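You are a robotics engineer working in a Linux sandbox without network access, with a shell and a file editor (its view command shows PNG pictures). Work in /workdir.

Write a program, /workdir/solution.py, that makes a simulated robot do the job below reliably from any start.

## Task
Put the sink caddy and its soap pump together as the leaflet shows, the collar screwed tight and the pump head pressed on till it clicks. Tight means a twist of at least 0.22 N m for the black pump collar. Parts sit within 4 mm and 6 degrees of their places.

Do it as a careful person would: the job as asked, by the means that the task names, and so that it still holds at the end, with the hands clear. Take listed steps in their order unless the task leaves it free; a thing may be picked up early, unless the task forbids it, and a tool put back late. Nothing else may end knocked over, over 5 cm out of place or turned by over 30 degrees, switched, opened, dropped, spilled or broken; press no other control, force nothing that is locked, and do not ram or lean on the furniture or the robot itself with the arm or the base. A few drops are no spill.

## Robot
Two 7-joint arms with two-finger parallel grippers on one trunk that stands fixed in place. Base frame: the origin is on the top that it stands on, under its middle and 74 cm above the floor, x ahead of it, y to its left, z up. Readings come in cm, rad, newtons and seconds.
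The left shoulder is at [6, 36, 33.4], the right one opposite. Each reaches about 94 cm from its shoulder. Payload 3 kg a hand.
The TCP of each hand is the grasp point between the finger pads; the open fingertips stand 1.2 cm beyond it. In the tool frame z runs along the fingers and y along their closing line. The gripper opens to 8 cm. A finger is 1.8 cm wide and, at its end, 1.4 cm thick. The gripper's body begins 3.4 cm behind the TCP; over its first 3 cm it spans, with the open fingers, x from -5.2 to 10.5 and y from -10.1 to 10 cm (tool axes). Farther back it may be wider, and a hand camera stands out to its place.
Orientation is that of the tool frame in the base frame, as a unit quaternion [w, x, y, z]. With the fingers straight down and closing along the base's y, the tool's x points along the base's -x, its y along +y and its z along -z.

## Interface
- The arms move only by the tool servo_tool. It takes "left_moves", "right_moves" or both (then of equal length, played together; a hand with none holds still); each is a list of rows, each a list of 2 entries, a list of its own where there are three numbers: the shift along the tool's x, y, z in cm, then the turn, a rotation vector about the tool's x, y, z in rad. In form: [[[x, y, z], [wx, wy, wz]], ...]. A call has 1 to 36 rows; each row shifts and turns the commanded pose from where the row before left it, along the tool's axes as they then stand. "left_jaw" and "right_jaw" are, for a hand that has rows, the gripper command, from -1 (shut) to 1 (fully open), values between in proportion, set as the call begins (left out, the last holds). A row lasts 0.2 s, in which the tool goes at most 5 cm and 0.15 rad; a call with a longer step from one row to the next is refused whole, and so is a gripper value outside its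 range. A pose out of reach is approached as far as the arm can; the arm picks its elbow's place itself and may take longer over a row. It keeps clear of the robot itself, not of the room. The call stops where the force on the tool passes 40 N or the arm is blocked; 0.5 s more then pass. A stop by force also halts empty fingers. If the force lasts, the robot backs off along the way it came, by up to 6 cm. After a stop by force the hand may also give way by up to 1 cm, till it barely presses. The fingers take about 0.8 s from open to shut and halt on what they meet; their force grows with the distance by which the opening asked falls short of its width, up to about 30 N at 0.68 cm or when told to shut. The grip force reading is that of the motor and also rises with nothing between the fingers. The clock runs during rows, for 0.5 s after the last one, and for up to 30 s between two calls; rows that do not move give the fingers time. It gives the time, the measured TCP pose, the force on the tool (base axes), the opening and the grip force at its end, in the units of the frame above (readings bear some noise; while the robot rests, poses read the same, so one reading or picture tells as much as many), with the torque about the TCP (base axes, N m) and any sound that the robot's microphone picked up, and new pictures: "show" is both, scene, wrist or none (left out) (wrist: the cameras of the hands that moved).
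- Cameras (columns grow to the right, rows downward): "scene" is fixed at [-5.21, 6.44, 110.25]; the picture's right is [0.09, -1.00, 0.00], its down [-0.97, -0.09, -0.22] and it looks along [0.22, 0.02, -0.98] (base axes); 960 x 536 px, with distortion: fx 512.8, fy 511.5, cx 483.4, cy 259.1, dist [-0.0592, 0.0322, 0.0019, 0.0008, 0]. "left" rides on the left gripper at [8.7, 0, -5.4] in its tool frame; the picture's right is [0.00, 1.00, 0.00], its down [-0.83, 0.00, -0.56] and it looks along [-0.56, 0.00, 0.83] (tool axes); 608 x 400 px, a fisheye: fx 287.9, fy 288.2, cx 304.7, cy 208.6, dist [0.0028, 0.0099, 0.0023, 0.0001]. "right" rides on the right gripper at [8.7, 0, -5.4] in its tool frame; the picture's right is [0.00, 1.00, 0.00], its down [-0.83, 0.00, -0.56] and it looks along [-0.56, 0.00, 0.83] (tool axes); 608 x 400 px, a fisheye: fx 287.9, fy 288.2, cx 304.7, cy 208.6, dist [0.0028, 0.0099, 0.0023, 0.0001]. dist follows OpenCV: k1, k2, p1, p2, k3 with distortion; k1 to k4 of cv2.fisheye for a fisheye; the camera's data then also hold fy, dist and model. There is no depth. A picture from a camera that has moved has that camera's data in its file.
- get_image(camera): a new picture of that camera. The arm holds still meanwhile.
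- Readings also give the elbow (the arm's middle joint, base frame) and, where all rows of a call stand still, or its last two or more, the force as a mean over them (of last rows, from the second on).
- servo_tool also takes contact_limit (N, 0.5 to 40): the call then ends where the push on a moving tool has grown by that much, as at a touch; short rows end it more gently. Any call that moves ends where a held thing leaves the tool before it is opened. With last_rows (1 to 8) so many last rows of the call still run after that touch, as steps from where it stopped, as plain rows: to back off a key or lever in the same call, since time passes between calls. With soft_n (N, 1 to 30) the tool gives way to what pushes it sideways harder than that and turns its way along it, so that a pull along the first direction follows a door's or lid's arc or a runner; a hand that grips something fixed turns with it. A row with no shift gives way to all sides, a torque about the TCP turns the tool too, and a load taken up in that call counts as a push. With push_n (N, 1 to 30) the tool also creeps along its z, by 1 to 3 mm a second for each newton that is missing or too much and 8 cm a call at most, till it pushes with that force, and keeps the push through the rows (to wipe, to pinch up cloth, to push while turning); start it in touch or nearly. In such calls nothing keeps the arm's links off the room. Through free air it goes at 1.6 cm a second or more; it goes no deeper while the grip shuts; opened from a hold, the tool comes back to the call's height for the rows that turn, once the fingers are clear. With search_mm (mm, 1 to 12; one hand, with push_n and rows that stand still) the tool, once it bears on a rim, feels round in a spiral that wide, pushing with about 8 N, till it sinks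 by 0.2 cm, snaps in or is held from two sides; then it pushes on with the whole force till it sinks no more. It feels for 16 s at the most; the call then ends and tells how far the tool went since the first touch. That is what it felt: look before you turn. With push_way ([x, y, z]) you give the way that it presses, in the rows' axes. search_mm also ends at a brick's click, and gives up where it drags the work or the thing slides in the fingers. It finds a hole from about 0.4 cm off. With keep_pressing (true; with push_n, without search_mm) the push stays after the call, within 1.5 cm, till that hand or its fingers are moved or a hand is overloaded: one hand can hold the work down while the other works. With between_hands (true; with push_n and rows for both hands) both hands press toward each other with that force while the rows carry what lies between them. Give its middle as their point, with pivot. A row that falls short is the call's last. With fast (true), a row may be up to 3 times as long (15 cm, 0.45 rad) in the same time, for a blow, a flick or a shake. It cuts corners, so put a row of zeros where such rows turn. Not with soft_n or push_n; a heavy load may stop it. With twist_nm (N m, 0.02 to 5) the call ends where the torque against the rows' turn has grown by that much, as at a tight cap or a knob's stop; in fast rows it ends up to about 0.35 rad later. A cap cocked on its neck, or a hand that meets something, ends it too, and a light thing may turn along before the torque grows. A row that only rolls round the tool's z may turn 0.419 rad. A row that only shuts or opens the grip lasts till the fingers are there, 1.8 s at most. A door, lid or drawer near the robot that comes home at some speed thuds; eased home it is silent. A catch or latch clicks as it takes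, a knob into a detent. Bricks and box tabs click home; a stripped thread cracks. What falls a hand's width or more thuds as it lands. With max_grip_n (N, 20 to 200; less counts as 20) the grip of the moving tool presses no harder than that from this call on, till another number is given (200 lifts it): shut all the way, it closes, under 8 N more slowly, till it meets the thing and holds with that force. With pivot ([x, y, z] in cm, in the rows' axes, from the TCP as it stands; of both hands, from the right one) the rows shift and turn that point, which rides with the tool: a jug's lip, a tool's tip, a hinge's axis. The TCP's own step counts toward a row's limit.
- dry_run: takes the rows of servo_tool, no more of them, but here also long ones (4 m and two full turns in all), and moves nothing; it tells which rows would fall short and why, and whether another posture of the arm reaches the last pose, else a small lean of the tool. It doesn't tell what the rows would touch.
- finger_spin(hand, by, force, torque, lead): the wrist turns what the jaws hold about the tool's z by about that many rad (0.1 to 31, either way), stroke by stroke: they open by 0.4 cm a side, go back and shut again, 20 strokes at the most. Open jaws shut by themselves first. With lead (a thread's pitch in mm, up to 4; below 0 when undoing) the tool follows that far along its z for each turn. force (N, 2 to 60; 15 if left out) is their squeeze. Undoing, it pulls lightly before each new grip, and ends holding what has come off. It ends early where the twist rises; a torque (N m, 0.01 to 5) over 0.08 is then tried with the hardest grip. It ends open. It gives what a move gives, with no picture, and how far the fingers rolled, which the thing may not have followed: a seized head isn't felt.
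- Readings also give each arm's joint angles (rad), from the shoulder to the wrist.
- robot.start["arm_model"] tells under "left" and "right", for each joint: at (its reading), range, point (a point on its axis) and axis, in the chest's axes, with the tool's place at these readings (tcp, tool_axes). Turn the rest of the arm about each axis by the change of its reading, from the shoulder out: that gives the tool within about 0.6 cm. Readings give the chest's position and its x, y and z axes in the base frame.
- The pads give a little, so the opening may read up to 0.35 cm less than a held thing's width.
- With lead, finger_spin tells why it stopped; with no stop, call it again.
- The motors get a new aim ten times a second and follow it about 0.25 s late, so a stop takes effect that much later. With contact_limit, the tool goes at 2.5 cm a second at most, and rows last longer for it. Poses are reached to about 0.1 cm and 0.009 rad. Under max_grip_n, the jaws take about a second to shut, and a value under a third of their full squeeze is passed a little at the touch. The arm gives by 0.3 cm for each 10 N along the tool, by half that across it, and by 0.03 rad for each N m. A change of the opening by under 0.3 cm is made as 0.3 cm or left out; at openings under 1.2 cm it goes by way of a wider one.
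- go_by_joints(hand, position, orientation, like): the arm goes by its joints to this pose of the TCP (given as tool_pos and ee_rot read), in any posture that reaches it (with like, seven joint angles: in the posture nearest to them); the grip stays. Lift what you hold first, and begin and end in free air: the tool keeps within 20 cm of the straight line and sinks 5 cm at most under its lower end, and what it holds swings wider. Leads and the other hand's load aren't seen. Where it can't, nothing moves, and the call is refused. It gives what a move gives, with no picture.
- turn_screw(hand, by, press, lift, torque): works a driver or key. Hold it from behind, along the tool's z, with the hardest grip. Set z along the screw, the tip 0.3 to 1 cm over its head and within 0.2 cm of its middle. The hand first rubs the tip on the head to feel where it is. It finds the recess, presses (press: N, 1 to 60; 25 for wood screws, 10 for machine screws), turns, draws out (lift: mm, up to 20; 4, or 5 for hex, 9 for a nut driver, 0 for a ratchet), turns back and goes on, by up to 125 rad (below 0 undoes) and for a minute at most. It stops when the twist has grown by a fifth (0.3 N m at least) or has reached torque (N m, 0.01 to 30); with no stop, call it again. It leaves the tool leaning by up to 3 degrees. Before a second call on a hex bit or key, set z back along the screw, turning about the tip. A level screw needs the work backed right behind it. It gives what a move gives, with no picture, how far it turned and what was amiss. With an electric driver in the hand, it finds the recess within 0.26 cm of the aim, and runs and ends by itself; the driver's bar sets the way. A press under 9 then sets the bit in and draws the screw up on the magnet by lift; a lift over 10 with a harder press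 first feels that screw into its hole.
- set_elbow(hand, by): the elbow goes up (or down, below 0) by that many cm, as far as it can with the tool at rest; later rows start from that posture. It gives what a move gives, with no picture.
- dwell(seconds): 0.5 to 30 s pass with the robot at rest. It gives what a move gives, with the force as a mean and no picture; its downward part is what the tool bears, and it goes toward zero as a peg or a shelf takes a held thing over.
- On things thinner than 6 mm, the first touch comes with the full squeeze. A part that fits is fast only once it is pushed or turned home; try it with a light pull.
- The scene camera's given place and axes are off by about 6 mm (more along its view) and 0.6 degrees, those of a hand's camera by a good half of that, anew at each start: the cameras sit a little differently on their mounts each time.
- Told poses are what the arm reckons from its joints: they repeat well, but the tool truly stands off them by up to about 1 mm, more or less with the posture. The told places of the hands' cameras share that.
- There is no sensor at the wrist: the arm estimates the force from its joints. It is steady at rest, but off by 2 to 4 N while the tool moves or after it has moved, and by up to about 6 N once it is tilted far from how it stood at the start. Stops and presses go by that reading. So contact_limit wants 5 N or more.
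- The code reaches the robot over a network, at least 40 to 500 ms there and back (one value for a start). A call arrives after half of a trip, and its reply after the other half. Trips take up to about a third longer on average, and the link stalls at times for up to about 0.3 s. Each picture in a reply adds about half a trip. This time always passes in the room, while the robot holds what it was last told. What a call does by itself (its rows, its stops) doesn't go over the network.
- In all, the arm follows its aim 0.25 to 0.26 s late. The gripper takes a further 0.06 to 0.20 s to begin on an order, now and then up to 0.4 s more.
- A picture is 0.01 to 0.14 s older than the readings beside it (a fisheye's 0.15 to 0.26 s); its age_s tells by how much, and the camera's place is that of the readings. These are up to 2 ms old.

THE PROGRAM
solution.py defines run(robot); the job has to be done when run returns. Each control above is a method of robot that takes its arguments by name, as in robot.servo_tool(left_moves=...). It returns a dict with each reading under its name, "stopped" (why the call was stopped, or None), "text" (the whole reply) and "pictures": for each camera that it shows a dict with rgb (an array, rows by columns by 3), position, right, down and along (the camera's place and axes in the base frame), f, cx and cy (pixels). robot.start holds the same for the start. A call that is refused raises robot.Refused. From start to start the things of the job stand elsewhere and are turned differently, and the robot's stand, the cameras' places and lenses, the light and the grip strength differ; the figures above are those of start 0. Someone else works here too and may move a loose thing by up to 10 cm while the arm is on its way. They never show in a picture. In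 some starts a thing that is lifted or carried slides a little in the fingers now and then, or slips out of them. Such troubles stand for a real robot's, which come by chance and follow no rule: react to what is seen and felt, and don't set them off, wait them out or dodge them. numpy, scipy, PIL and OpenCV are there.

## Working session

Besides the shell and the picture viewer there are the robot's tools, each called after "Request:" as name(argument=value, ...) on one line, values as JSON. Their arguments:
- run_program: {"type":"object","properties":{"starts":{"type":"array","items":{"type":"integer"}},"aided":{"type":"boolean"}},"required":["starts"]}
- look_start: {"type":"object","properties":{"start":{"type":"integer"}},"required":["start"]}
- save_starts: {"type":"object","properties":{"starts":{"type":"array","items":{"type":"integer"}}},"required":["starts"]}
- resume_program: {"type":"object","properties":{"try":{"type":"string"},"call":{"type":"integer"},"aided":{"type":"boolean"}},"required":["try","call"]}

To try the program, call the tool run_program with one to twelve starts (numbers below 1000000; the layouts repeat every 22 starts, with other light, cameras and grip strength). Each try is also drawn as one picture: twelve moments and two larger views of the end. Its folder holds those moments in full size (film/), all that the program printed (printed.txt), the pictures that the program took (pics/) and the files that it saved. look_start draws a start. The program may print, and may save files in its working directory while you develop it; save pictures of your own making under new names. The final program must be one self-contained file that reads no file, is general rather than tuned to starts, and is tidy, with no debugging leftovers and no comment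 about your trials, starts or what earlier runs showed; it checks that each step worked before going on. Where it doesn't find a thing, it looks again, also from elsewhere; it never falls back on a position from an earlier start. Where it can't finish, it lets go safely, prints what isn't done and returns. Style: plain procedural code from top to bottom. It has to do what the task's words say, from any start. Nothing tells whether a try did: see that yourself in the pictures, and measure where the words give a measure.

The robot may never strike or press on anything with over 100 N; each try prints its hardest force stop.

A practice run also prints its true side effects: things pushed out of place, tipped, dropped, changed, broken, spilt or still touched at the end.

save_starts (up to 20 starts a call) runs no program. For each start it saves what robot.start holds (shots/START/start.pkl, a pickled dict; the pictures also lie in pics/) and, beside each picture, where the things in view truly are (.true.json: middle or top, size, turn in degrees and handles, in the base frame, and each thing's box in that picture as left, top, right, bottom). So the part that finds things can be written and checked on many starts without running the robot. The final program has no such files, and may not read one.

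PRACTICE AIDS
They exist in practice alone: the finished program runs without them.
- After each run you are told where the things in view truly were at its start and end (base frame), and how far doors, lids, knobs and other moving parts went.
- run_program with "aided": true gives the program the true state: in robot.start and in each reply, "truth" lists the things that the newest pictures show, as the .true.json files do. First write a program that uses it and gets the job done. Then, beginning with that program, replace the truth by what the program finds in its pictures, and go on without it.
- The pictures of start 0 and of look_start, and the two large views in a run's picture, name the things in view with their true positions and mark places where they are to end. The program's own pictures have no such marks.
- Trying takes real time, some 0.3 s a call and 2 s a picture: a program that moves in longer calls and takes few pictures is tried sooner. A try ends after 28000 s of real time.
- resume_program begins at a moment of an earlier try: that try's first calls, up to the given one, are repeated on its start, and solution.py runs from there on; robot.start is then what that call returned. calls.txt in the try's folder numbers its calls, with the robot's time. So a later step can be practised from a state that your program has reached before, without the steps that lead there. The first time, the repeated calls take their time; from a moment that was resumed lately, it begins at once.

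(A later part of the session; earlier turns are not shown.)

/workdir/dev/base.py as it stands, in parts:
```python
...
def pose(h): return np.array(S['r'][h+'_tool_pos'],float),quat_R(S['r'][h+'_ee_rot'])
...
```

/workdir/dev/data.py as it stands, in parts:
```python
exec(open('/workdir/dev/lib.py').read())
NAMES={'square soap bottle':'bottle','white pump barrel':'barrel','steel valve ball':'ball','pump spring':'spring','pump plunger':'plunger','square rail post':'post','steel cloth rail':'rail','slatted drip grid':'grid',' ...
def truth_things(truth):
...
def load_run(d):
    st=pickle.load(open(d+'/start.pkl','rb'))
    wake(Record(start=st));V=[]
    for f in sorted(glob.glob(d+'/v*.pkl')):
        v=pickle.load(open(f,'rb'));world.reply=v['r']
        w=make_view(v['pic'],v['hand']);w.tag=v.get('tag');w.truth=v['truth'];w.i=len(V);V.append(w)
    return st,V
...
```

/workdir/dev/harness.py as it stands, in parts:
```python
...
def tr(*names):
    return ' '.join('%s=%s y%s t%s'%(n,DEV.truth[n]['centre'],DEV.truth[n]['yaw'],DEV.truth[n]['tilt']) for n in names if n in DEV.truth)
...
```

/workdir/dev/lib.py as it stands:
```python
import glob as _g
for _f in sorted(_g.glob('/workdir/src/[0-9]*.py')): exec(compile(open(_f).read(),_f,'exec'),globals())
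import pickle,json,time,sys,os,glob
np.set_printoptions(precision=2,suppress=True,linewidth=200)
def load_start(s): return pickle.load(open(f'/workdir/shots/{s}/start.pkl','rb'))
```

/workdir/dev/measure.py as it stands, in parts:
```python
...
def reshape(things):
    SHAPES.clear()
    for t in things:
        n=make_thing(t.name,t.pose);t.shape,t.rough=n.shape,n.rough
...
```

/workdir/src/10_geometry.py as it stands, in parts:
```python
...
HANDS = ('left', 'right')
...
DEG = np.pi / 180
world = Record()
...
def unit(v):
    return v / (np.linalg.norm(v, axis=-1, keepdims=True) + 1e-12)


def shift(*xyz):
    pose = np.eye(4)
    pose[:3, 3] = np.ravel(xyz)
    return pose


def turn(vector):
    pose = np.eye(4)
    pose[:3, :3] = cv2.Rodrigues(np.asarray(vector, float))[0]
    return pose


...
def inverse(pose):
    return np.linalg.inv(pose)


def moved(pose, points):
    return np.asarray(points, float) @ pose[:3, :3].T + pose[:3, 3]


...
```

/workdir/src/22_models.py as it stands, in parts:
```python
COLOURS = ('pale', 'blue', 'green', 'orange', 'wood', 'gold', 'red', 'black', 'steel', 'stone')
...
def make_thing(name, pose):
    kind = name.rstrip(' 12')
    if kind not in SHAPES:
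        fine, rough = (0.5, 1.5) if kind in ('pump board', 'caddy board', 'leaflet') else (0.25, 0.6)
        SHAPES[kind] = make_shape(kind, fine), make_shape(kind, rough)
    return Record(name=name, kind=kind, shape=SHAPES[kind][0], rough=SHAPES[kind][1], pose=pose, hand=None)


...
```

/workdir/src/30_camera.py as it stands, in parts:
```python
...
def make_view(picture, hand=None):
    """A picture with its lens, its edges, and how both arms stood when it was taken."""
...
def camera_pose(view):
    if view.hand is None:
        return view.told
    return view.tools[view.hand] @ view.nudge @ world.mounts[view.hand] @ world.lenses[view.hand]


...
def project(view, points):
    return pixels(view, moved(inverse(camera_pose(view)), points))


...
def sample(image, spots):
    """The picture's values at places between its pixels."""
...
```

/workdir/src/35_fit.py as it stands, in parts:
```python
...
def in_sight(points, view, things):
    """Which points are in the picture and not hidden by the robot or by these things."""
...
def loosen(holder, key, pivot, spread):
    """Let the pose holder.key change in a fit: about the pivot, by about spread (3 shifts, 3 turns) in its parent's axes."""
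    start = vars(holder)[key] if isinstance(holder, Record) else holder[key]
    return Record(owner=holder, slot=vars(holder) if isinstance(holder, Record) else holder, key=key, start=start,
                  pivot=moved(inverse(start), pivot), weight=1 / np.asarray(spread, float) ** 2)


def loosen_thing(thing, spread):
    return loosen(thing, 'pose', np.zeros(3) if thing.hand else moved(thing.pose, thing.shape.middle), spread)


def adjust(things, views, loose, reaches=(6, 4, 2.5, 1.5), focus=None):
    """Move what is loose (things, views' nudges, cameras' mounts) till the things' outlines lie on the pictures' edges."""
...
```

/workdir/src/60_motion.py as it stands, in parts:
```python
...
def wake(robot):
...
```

View /tmp/b.png

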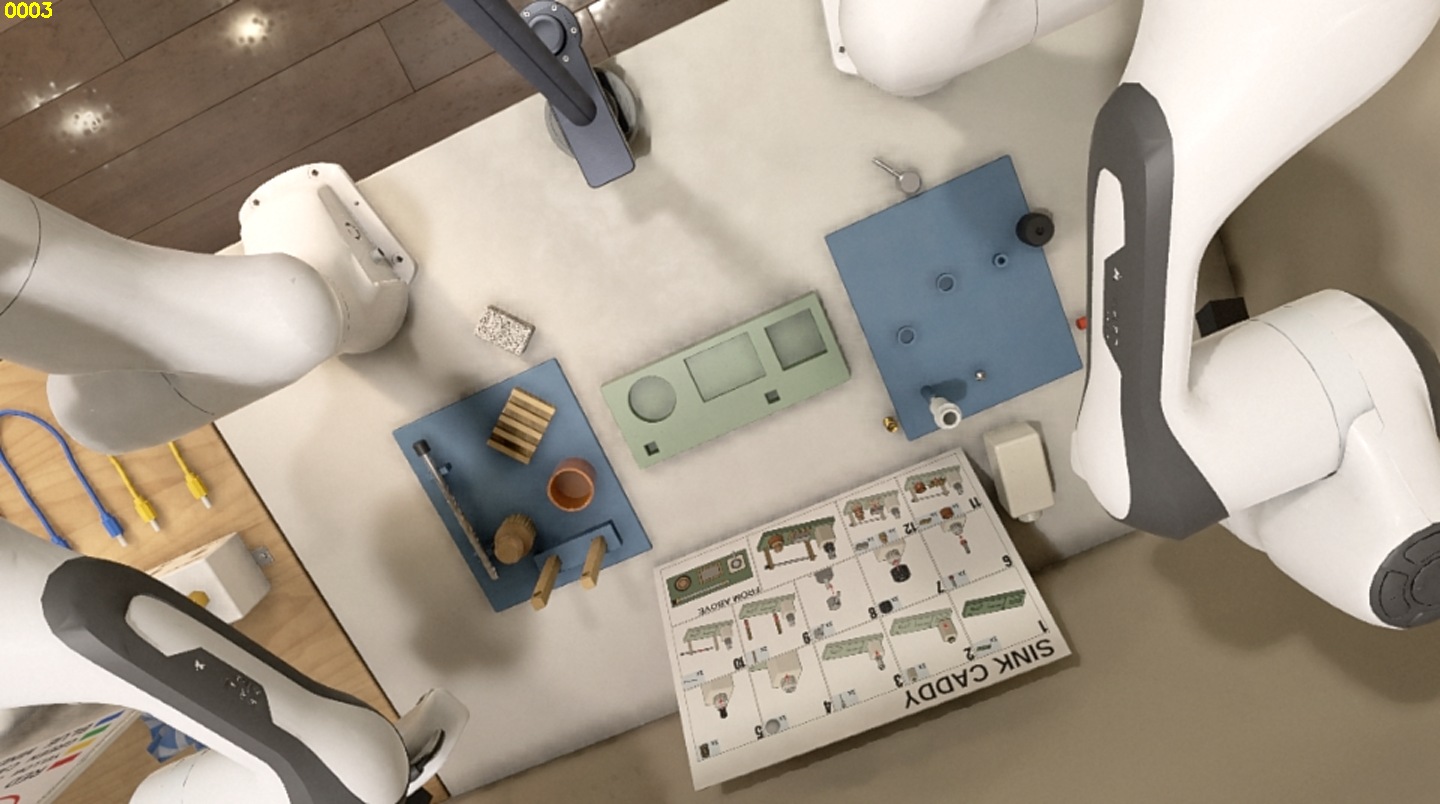

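View /tmp/a.png

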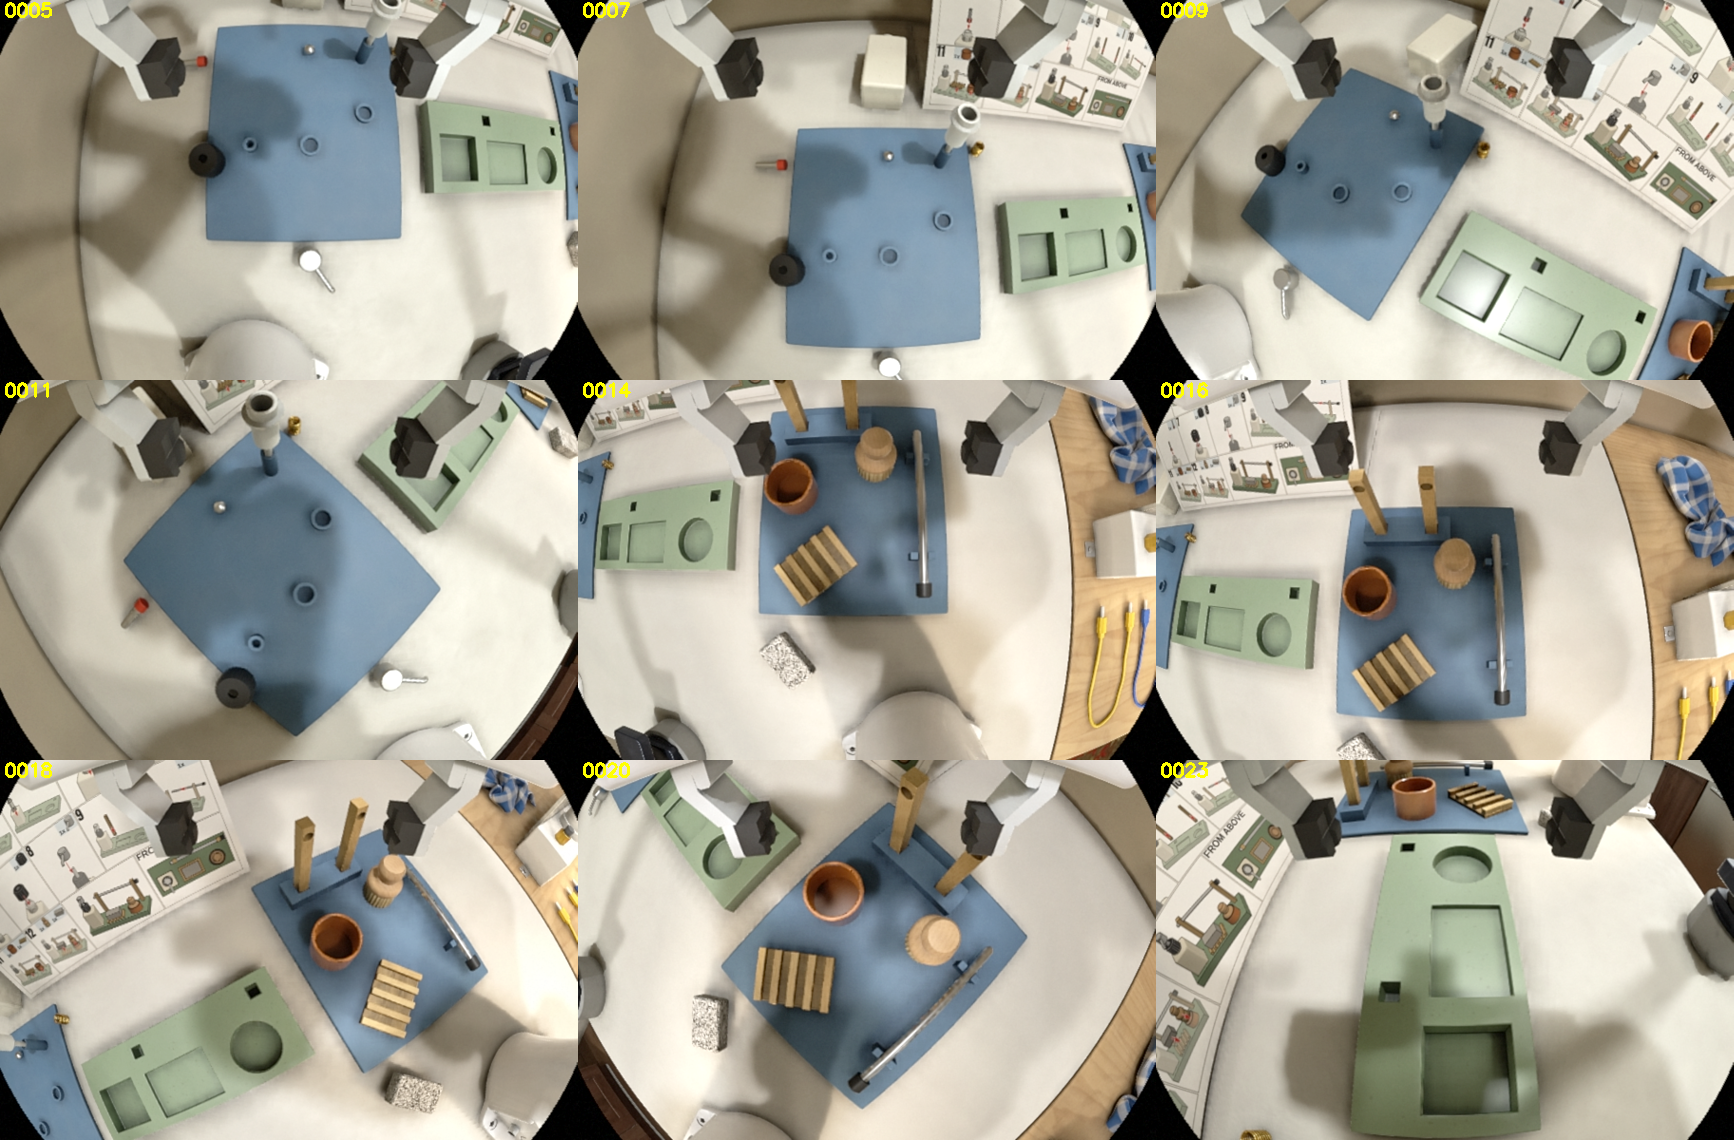

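```bash
cd /workdir; cat > /tmp/s1.py <<'E'
import glob,pickle,cv2,numpy as np,sys
k=int(sys.argv[1]);ims=[]
for d in sorted(glob.glob('runs/015_*')):
    f=sorted(glob.glob(d+'/w*.pkl'))[k];im=pickle.load(open(f,'rb'))['view'].image
    im=cv2.resize(im,(600,int(600*im.shape[0]/im.shape[1])),interpolation=cv2.INTER_AREA)[...,::-1].copy()
    cv2.putText(im,d[-2:],(4,16),0,0.6,(0,255,255),2);ims.append(im)
cv2.imwrite(sys.argv[2],np.vstack([np.hstack(ims[i:i+3]) for i in range(0,12,3)]))
E
python /tmp/s1.py 0 /tmp/a.png; python /tmp/s1.py 2 /tmp/b.png
```

```text
(no output)
```

View /tmp/a.png

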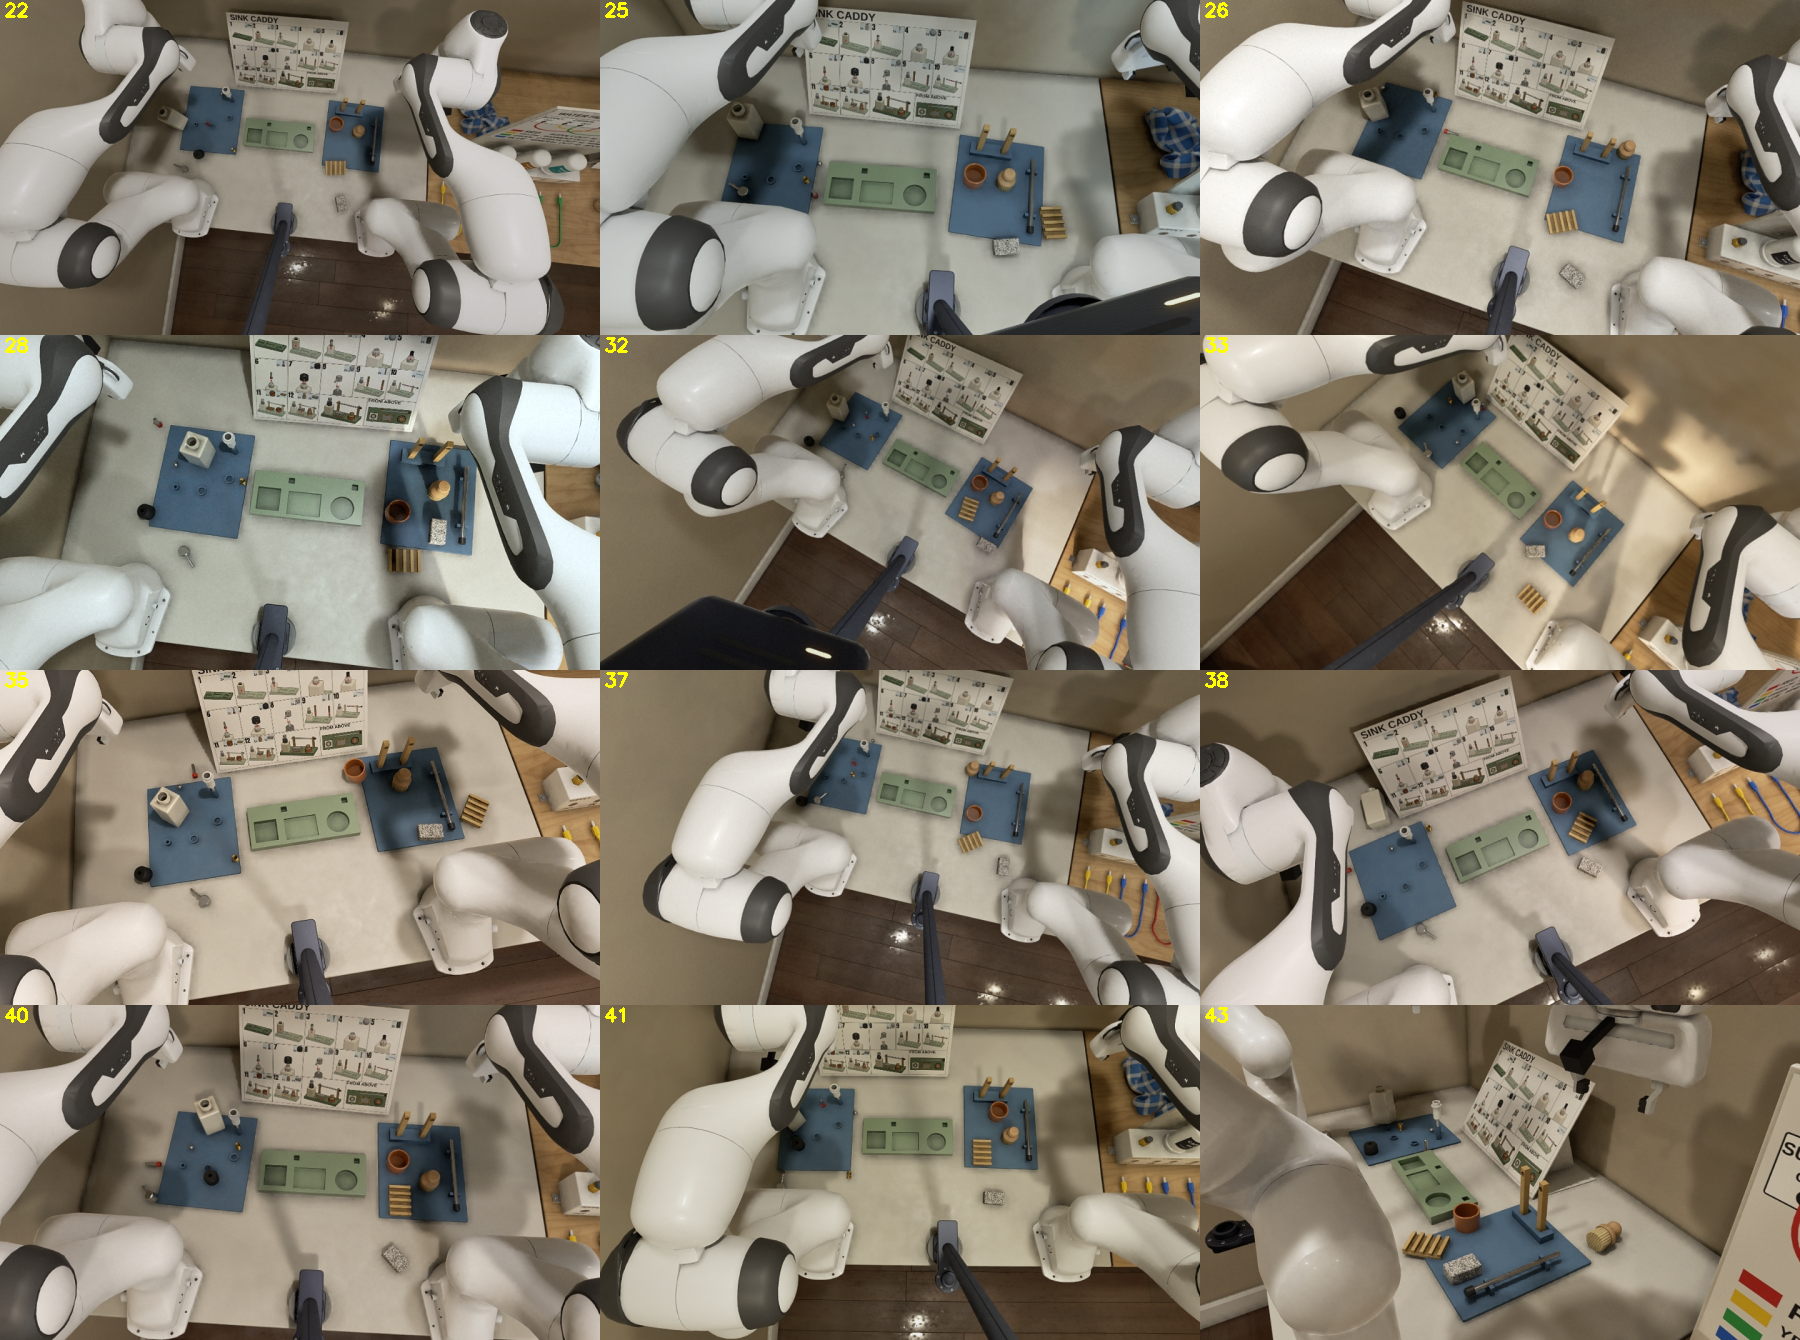

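View /tmp/b.png

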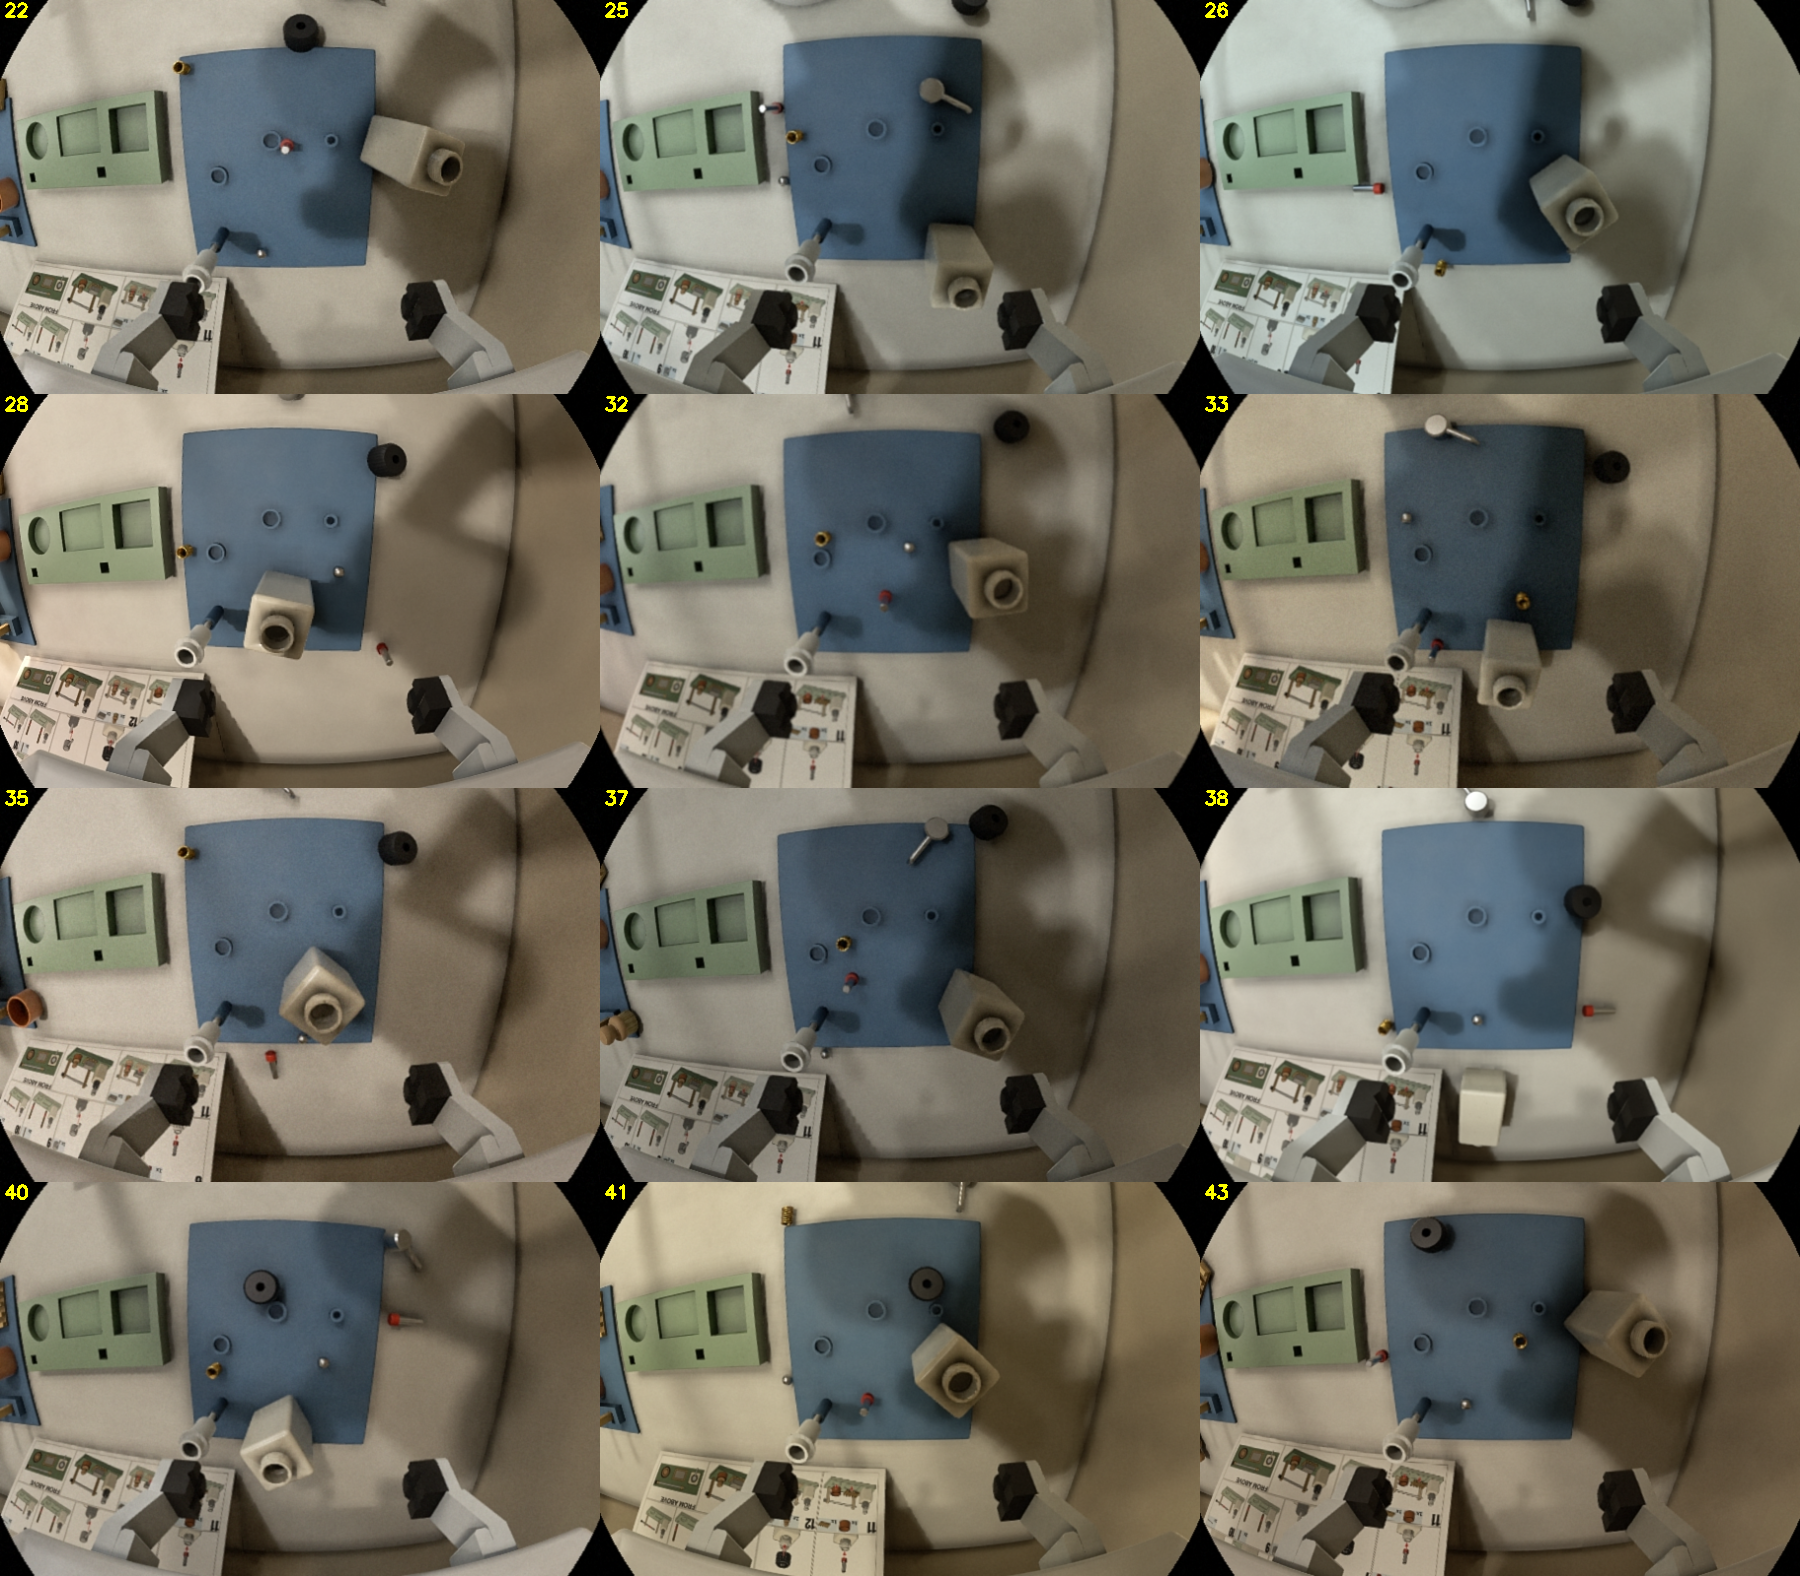

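```bash
cd /workdir
cat > dev/sv.py <<'E'
exec(open('/workdir/dev/data.py').read())
def note(*a): pass
def dev_view(v): pass
def dev_fit(*a): pass
def revive(v):
    pic=dict(rgb=v.image,position=v.told[:3,3],right=v.told[:3,0],down=v.told[:3,1],along=v.told[:3,2],model='fisheye' if v.fisheye else None,dist=v.dist,f=v.focal[0],fy=v.focal[1],cx=v.centre[0],cy=v.centre[1])
    w=make_view(pic,v.hand);w.tools,w.gaps,w.joints=v.tools,v.gaps,v.joints;w.id=getattr(v,'id',0);return w
def load15(s):
    d='/workdir/runs/015_start%d'%s
    st=pickle.load(open(d+'/start.pkl','rb'));wake(Record(start=st))
    V=[revive(pickle.load(open(f,'rb'))['view']) for f in sorted(glob.glob(d+'/w*.pkl'))]
    return st,V,pickle.load(open(d+'/truth.pkl','rb'))
def tthings(truth):
    out={}
    for n,t in truth.items():
        th=make_thing(n,np.eye(4));R=turn(Z*(t['yaw']+90)*DEG)
        if t['tilt']>60 and n!='ball': R=turn(Z*(t['yaw']+90)*DEG)@turn(-Y*np.pi/2)
        th.pose=shift(t['centre'])@R@shift(-th.shape.middle);th.truth=t;out[n]=th
    return out
S15=[22,25,26,28,32,33,35,37,38,40,41,43]
E
cat > /tmp/s2.py <<'E'
exec(open('/workdir/dev/sv.py').read())
for s in range(22):
    st=load_start(s);T={}
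    for f in glob.glob(f'/workdir/shots/{s}/pics/*.true.json'):
        j=json.load(open(f));L=j if isinstance(j,list) else j.get('things',j)
        for t in L:
            if t['name'] in NAMES: T[NAMES[t['name']]]=t
    print(s,[(n,t['tilt'],t['centre'][2]) for n,t in T.items() if t['tilt']>1 and n not in('ball','rail','leaflet')],T['leaflet']['centre'] if 'leaflet' in T else None,T['leaflet']['yaw'] if 'leaflet' in T else None,[T[n]['yaw'] for n in ('base','pump board','caddy board') if n in T])
for s in S15:
    d='/workdir/runs/015_start%d'%s;st=pickle.load(open(d+'/start.pkl','rb'));tr=pickle.load(open(d+'/truth.pkl','rb'))
    for t in st['truth']:
        n=NAMES.get(t['name'])
        if n in tr and np.abs(np.subtract(t['centre'],tr[n]['centre'])).max()>0.15: print(s,n,t['centre'],tr[n]['centre'])
    print(s,len(tr),[n for n in set(NAMES.values())-{'post'} if n not in tr],[(n,t['tilt']) for n,t in tr.items() if t['tilt']>1 and n not in('ball','rail','leaflet')])
E
python /tmp/s2.py
```

```text
0 [('bottle', 14, 6.3), ('grid', 13, 1.4), ('collar', 16, 1.9)] [63.8, 5.5, 13.3] -89.0 [-89.0]
1 [('grid', 9, 1.4)] [64.6, 13.7, 13.3] -89.0 [-90.0]
2 [('grid', 5, 1.1)] [64.2, 16.0, 13.3] -91.0 [-90.0]
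3 [('grid', 8, 1.2), ('stone', 11, 1.8)] [58.6, 16.6, 13.3] -92.0 [-90.0]
4 [('plunger', 95, 0.6)] [58.4, 13.0, 13.3] -89.0 [-90.0, -89.0]
5 [('stone', 7, 1.7)] [64.2, 6.3, 13.3] -91.0 [-89.0]
6 [('collar', 21, 2.0)] [64.1, -8.3, 13.3] -89.0 [-92.0]
7 [] [63.5, 0.8, 13.3] -90.0 [-90.0]
8 [] [64.9, -0.1, 13.3] -90.0 [-90.0]
9 [('grid', 8, 1.4)] [64.5, 4.1, 13.3] -90.0 [-90.0]
10 [('stone', 14, 1.7)] [64.5, 15.2, 13.3] -89.0 [-90.0]
11 [] [58.3, 20.8, 13.3] -89.0 [-90.0]
12 [] [63.7, 2.3, 13.3] -90.0 [-90.0, -89.0]
13 [('plunger', 95, 0.6), ('grid', 5, 1.1), ('cup', 13, 2.6), ('collar', 16, 1.9)] [61.8, -4.2, 13.3] -90.0 [-90.0]
14 [] [63.7, 3.2, 13.3] -90.0 [-90.0]
15 [('grid', 6, 1.2), ('collar', 14, 1.8)] [64.7, 10.1, 13.3] -90.0 [-89.0]
16 [('bottle', 90, 2.8), ('plunger', 95, 0.6)] [63.1, 2.8, 13.3] -91.0 [-90.0]
17 [('plunger', 95, 0.6), ('grid', 6, 1.2)] [62.6, 8.8, 13.3] -92.0 [-90.0]
18 [('plunger', 95, 0.6), ('head', 23, 1.0)] [63.9, 0.6, 13.3] -93.0 [-93.0]
19 [('spring', 90, 0.7)] [64.9, 18.9, 13.3] -90.0 [-90.0]
20 [('stone', 9, 1.8)] [63.5, 6.7, 13.3] -92.0 [-88.0]
21 [('bottle', 9, 6.3), ('brush', 90, 2.3)] [62.8, 14.4, 13.3] -92.0 [-90.0]
22 18 [] [('bottle', 14), ('grid', 13), ('collar', 16)]
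25 18 [] [('grid', 8), ('stone', 11)]
26 18 [] [('plunger', 95)]
28 18 [] [('collar', 21)]
32 18 [] [('stone', 14)]
33 18 [] []
35 18 [] [('plunger', 95), ('grid', 5), ('cup', 13), ('collar', 16)]
37 18 [] [('grid', 6), ('collar', 14)]
38 18 [] [('bottle', 90), ('plunger', 95)]
40 18 [] [('plunger', 95), ('head', 23)]
41 18 [] [('spring', 90)]
43 18 [] [('bottle', 9), ('brush', 90)]
```

```bash
cd /workdir; cat > /tmp/s3.py <<'E'
exec(open('/workdir/dev/sv.py').read())
out={}
for s in S15:
    st,V,tr=load15(s);T=tthings(tr);world.things=T;W=V[1:]
    big=[T[n] for n in ('base','pump board','caddy board')]
    loose=[loosen_thing(t,[0.3,0.3,0.03,0.001,0.001,0.02]) for t in big]+[loosen(world.mounts,h,world.lenses[h][:3,3],[0.3]*3+[0.006]*3) for h in HANDS]
    t0=time.time();adjust(big,W,loose,(8,5,3,2));t1=time.time()-t0
    S={}
    for v in W[:8]:
        im=cv2.GaussianBlur(v.image,(0,0),0.7)
        g=(np.mgrid[-30:30:1.5,-58:58:1.5].reshape(2,-1).T+T['base'].pose[:2,3]);g=np.c_[g,np.zeros(len(g))]
        for b in big[1:]: g=g[(np.abs(moved(inverse(b.pose),g)[:,:2])>[14.5,12.3]).any(1)]
        g=g[g[:,0]>0];g=g[in_sight(g,v,T.values())];tab=sample(im,project(v,g))
        l=tab.sum(1);white=np.median(tab[(l>np.percentile(l,50))&(l<np.percentile(l,90))],axis=0)
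        px=im[::4,::4].reshape(-1,3);px=px[px.sum(1)>15];l=px.sum(1);w2=np.median(px[(l>np.percentile(l,75))&(l<np.percentile(l,96))],axis=0)
        S.setdefault('white',[]).append(np.r_[white,w2][None]);S.setdefault('table',[]).append(np.c_[tab,np.tile(w2,(len(tab),1))])
        for n,t in T.items():
            if n=='leaflet' or t.truth['tilt']>3 and n not in('ball','rail'): continue
            f=t.shape.faces;p=moved(t.pose,f[:,:3]);nn=f[:,3:6]@t.pose[:3,:3].T;to=unit(camera_pose(v)[:3,3]-p);c=np.sum(nn*to,1)
            k=np.flatnonzero((c>0.3)&(np.random.random(len(c))<f[:,6]*c*(40 if t.shape.radius<3.5 else 8 if t.shape.radius<8 else 0.5)))
            if len(k)==0 or np.linalg.norm(camera_pose(v)[:3,3]-p[0])>55: continue
            k=k[in_sight(p[k]+0.15*to[k],v,T.values())]
            if len(k)==0: continue
            col=sample(im,project(v,p[k]))
            for ci in np.unique(f[k,7]):
                m=f[k,7]==ci;S.setdefault(t.kind+':'+COLOURS[int(ci)],[]).append(np.c_[col[m],np.tile(w2,(m.sum(),1))])
    out[s]={k:np.vstack(x) for k,x in S.items()}
    w=out[s]['white'];print(s,round(t1,1),np.log(w[:,[0,2]]/w[:,[1]])[[0,4]].ravel(),'dev',np.abs(np.log(w[:,[0,2]]/w[:,[1]])-np.log(w[:,[3,5]]/w[:,[4]])).max(0),w[:,1].astype(int),w[:,4].astype(int))
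pickle.dump(out,open('/tmp/cols.pkl','wb'))
E
python /tmp/s3.py; cat > /tmp/s4.py <<'E'
import pickle,numpy as np
np.set_printoptions(precision=2,suppress=True,linewidth=200)
import cv2
out=pickle.load(open('/tmp/cols.pkl','rb'))
keys=sorted({k for s in out.values() for k in s}-{'white'})
ims=[]
for k in keys:
    a=np.vstack([s[k] for s in out.values() if k in s]);c=np.log(a[:,:3]/a[:,3:]+0.03)
    f=np.c_[c[:,0]-c[:,2],c[:,1]-(c[:,0]+c[:,2])/2,c.mean(1)]
    print('%-18s'%k,len(a),*[np.percentile(f[:,i],[5,25,50,75,95]) for i in range(3)])
    pair=[]
    for j,(lo,hi) in ((1,(-0.75,0.75)),(2,(-3,0.6))):
        H=np.histogram2d(f[:,j],f[:,0],bins=(100,160),range=((lo,hi),(-1.2,2.0)))[0][::-1];H=cv2.applyColorMap((255*(H/H.max())**0.35).astype(np.uint8),cv2.COLORMAP_INFERNO)
        H[:,60]=(90,90,90);H[int(100*hi/(hi-lo))]=(90,90,90);pair.append(cv2.resize(H,None,fx=1.6,fy=1.6))
    im=np.vstack(pair);cv2.putText(im,k,(4,16),0,0.55,(255,255,255),1);ims.append(im)
while len(ims)%7: ims.append(ims[0]*0)
cv2.imwrite('/tmp/a.png',np.vstack([np.hstack(ims[i:i+7]) for i in range(0,len(ims),7)]))
E
python /tmp/s4.py
```

```text
22 3.1 [ 0.04 -0.09  0.05 -0.11] dev [0.   0.01] [169 182 154 166 154 162 145 148] [168 178 160 167 155 162 141 148]
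25 3.7 [-0.   -0.05  0.03 -0.06] dev [0.   0.01] [178 185 169 190 195 173 192 177] [163 182 173 189 197 174 193 179]
26 2.9 [-0.06 -0.04  0.12 -0.11] dev [0.01 0.01] [200 187 195 200 182 184 185 189] [181 185 198 199 183 184 186 189]
28 3.3 [ 0.07 -0.11  0.08 -0.14] dev [0.01 0.02] [193 186 183 200 175 163 173 154] [190 183 193 196 180 161 146 153]
32 3.1 [ 0.04 -0.1   0.04 -0.09] dev [0.1  0.04] [161 160 147 153 163 177 157 147] [158 158 157 155 174 180 147 144]
33 2.9 [ 0.07 -0.17  0.09 -0.18] dev [0.01 0.02] [163 156 152 152 176 160 176 157] [148 153 156 154 179 169 176 161]
35 3.0 [ 0.06 -0.09  0.07 -0.1 ] dev [0.01 0.01] [201 175 172 193 201 197 190 204] [198 176 183 187 202 197 186 202]
37 2.9 [ 0.03 -0.09  0.09 -0.13] dev [0.01 0.01] [164 138 149 165 184 167 148 161] [161 134 163 164 184 167 147 157]
38 2.8 [ 0.02 -0.08  0.05 -0.08] dev [0.01 0.01] [184 186 165 180 202 192 224 182] [183 183 172 174 207 193 218 182]
40 2.8 [ 0.06 -0.11  0.04 -0.09] dev [0.01 0.02] [173 157 170 174 175 169 157 175] [175 159 180 170 177 176 163 175]
41 2.8 [ 0.06 -0.18  0.02 -0.16] dev [0.01 0.01] [178 172 165 180 174 179 153 178] [174 170 173 177 173 177 153 177]
43 3.0 [ 0.07 -0.15  0.07 -0.13] dev [0.01 0.01] [184 151 161 178 195 167 179 189] [181 148 173 174 196 168 180 182]
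ball:steel         2142 [-0.36 -0.12 -0.04  0.03  0.12] [-0.02 -0.01  0.    0.01  0.03] [-1.22 -0.88 -0.68 -0.41 -0.02]
barrel:pale        2913 [-0.09 -0.02  0.01  0.04  0.14] [-0.01  0.    0.01  0.02  0.04] [-1.35 -0.56 -0.33 -0.14  0.07]
base:green         11933 [-0.06 -0.01  0.01  0.04  0.13] [0.07 0.11 0.14 0.15 0.2 ] [-1.19 -0.51 -0.34 -0.24 -0.08]
bottle:pale        7082 [-0.02  0.04  0.12  0.23  0.48] [0.01 0.02 0.03 0.05 0.1 ] [-1.88 -0.76 -0.53 -0.35 -0.04]
brush:wood         5705 [0.23 0.43 0.5  0.58 0.74] [0.01 0.04 0.05 0.07 0.13] [-1.31 -0.87 -0.59 -0.32 -0.08]
caddy board:blue   10921 [-0.58 -0.5  -0.46 -0.43 -0.31] [-0.01  0.    0.01  0.02  0.04] [-1.49 -1.03 -0.81 -0.58 -0.38]
collar:black       4819 [-0.18 -0.02  0.07  0.17  0.37] [-0.03 -0.    0.02  0.04  0.09] [-2.8  -2.26 -1.84 -1.43 -0.8 ]
cup:orange         29530 [0.2  0.61 1.11 1.58 1.86] [-0.19 -0.07 -0.03  0.04  0.16] [-2.67 -2.11 -1.61 -0.94 -0.46]
grid:wood          10383 [0.33 0.45 0.52 0.63 0.92] [0.04 0.08 0.09 0.11 0.18] [-1.57 -0.99 -0.6  -0.35 -0.11]
head:steel         7836 [-0.18 -0.03  0.04  0.11  0.21] [-0.02 -0.01  0.01  0.02  0.04] [-1.16 -0.66 -0.54 -0.31  0.19]
plunger:red        969 [0.09 0.45 0.7  0.99 1.46] [-0.56 -0.43 -0.34 -0.22 -0.1 ] [-1.99 -1.62 -1.32 -0.95 -0.65]
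plunger:steel      1759 [-0.54 -0.14 -0.02  0.14  0.61] [-0.36 -0.07 -0.01  0.01  0.04] [-1.49 -1.11 -0.84 -0.53 -0.04]
post:wood          7160 [0.19 0.5  0.6  0.7  0.9 ] [0.02 0.09 0.11 0.14 0.19] [-1.37 -0.97 -0.75 -0.55 -0.18]
pump board:blue    13020 [-0.55 -0.5  -0.47 -0.44 -0.39] [-0.01  0.    0.01  0.02  0.05] [-1.44 -0.94 -0.69 -0.55 -0.43]
rail:black         48 [-0.28 -0.12 -0.05 -0.    0.12] [-0.02 -0.01 -0.    0.01  0.04] [-2.3  -1.82 -1.34 -1.09 -0.8 ]
rail:steel         315 [-0.29 -0.11 -0.02  0.1   0.22] [-0.03 -0.02 -0.    0.01  0.03] [-1.16 -0.89 -0.74 -0.49 -0.02]
spring:gold        2743 [0.11 0.42 0.71 1.02 1.55] [0.03 0.1  0.18 0.26 0.37] [-2.07 -1.28 -0.96 -0.67 -0.32]
stone:stone        6298 [-0.03 -0.    0.02  0.07  0.19] [-0.01 -0.01 -0.    0.    0.03] [-1.16 -0.46 -0.24 -0.11  0.02]
table              84135 [-0.03 -0.    0.01  0.05  0.16] [-0.01 -0.    0.    0.01  0.03] [-0.73 -0.22 -0.05  0.04  0.13]
```

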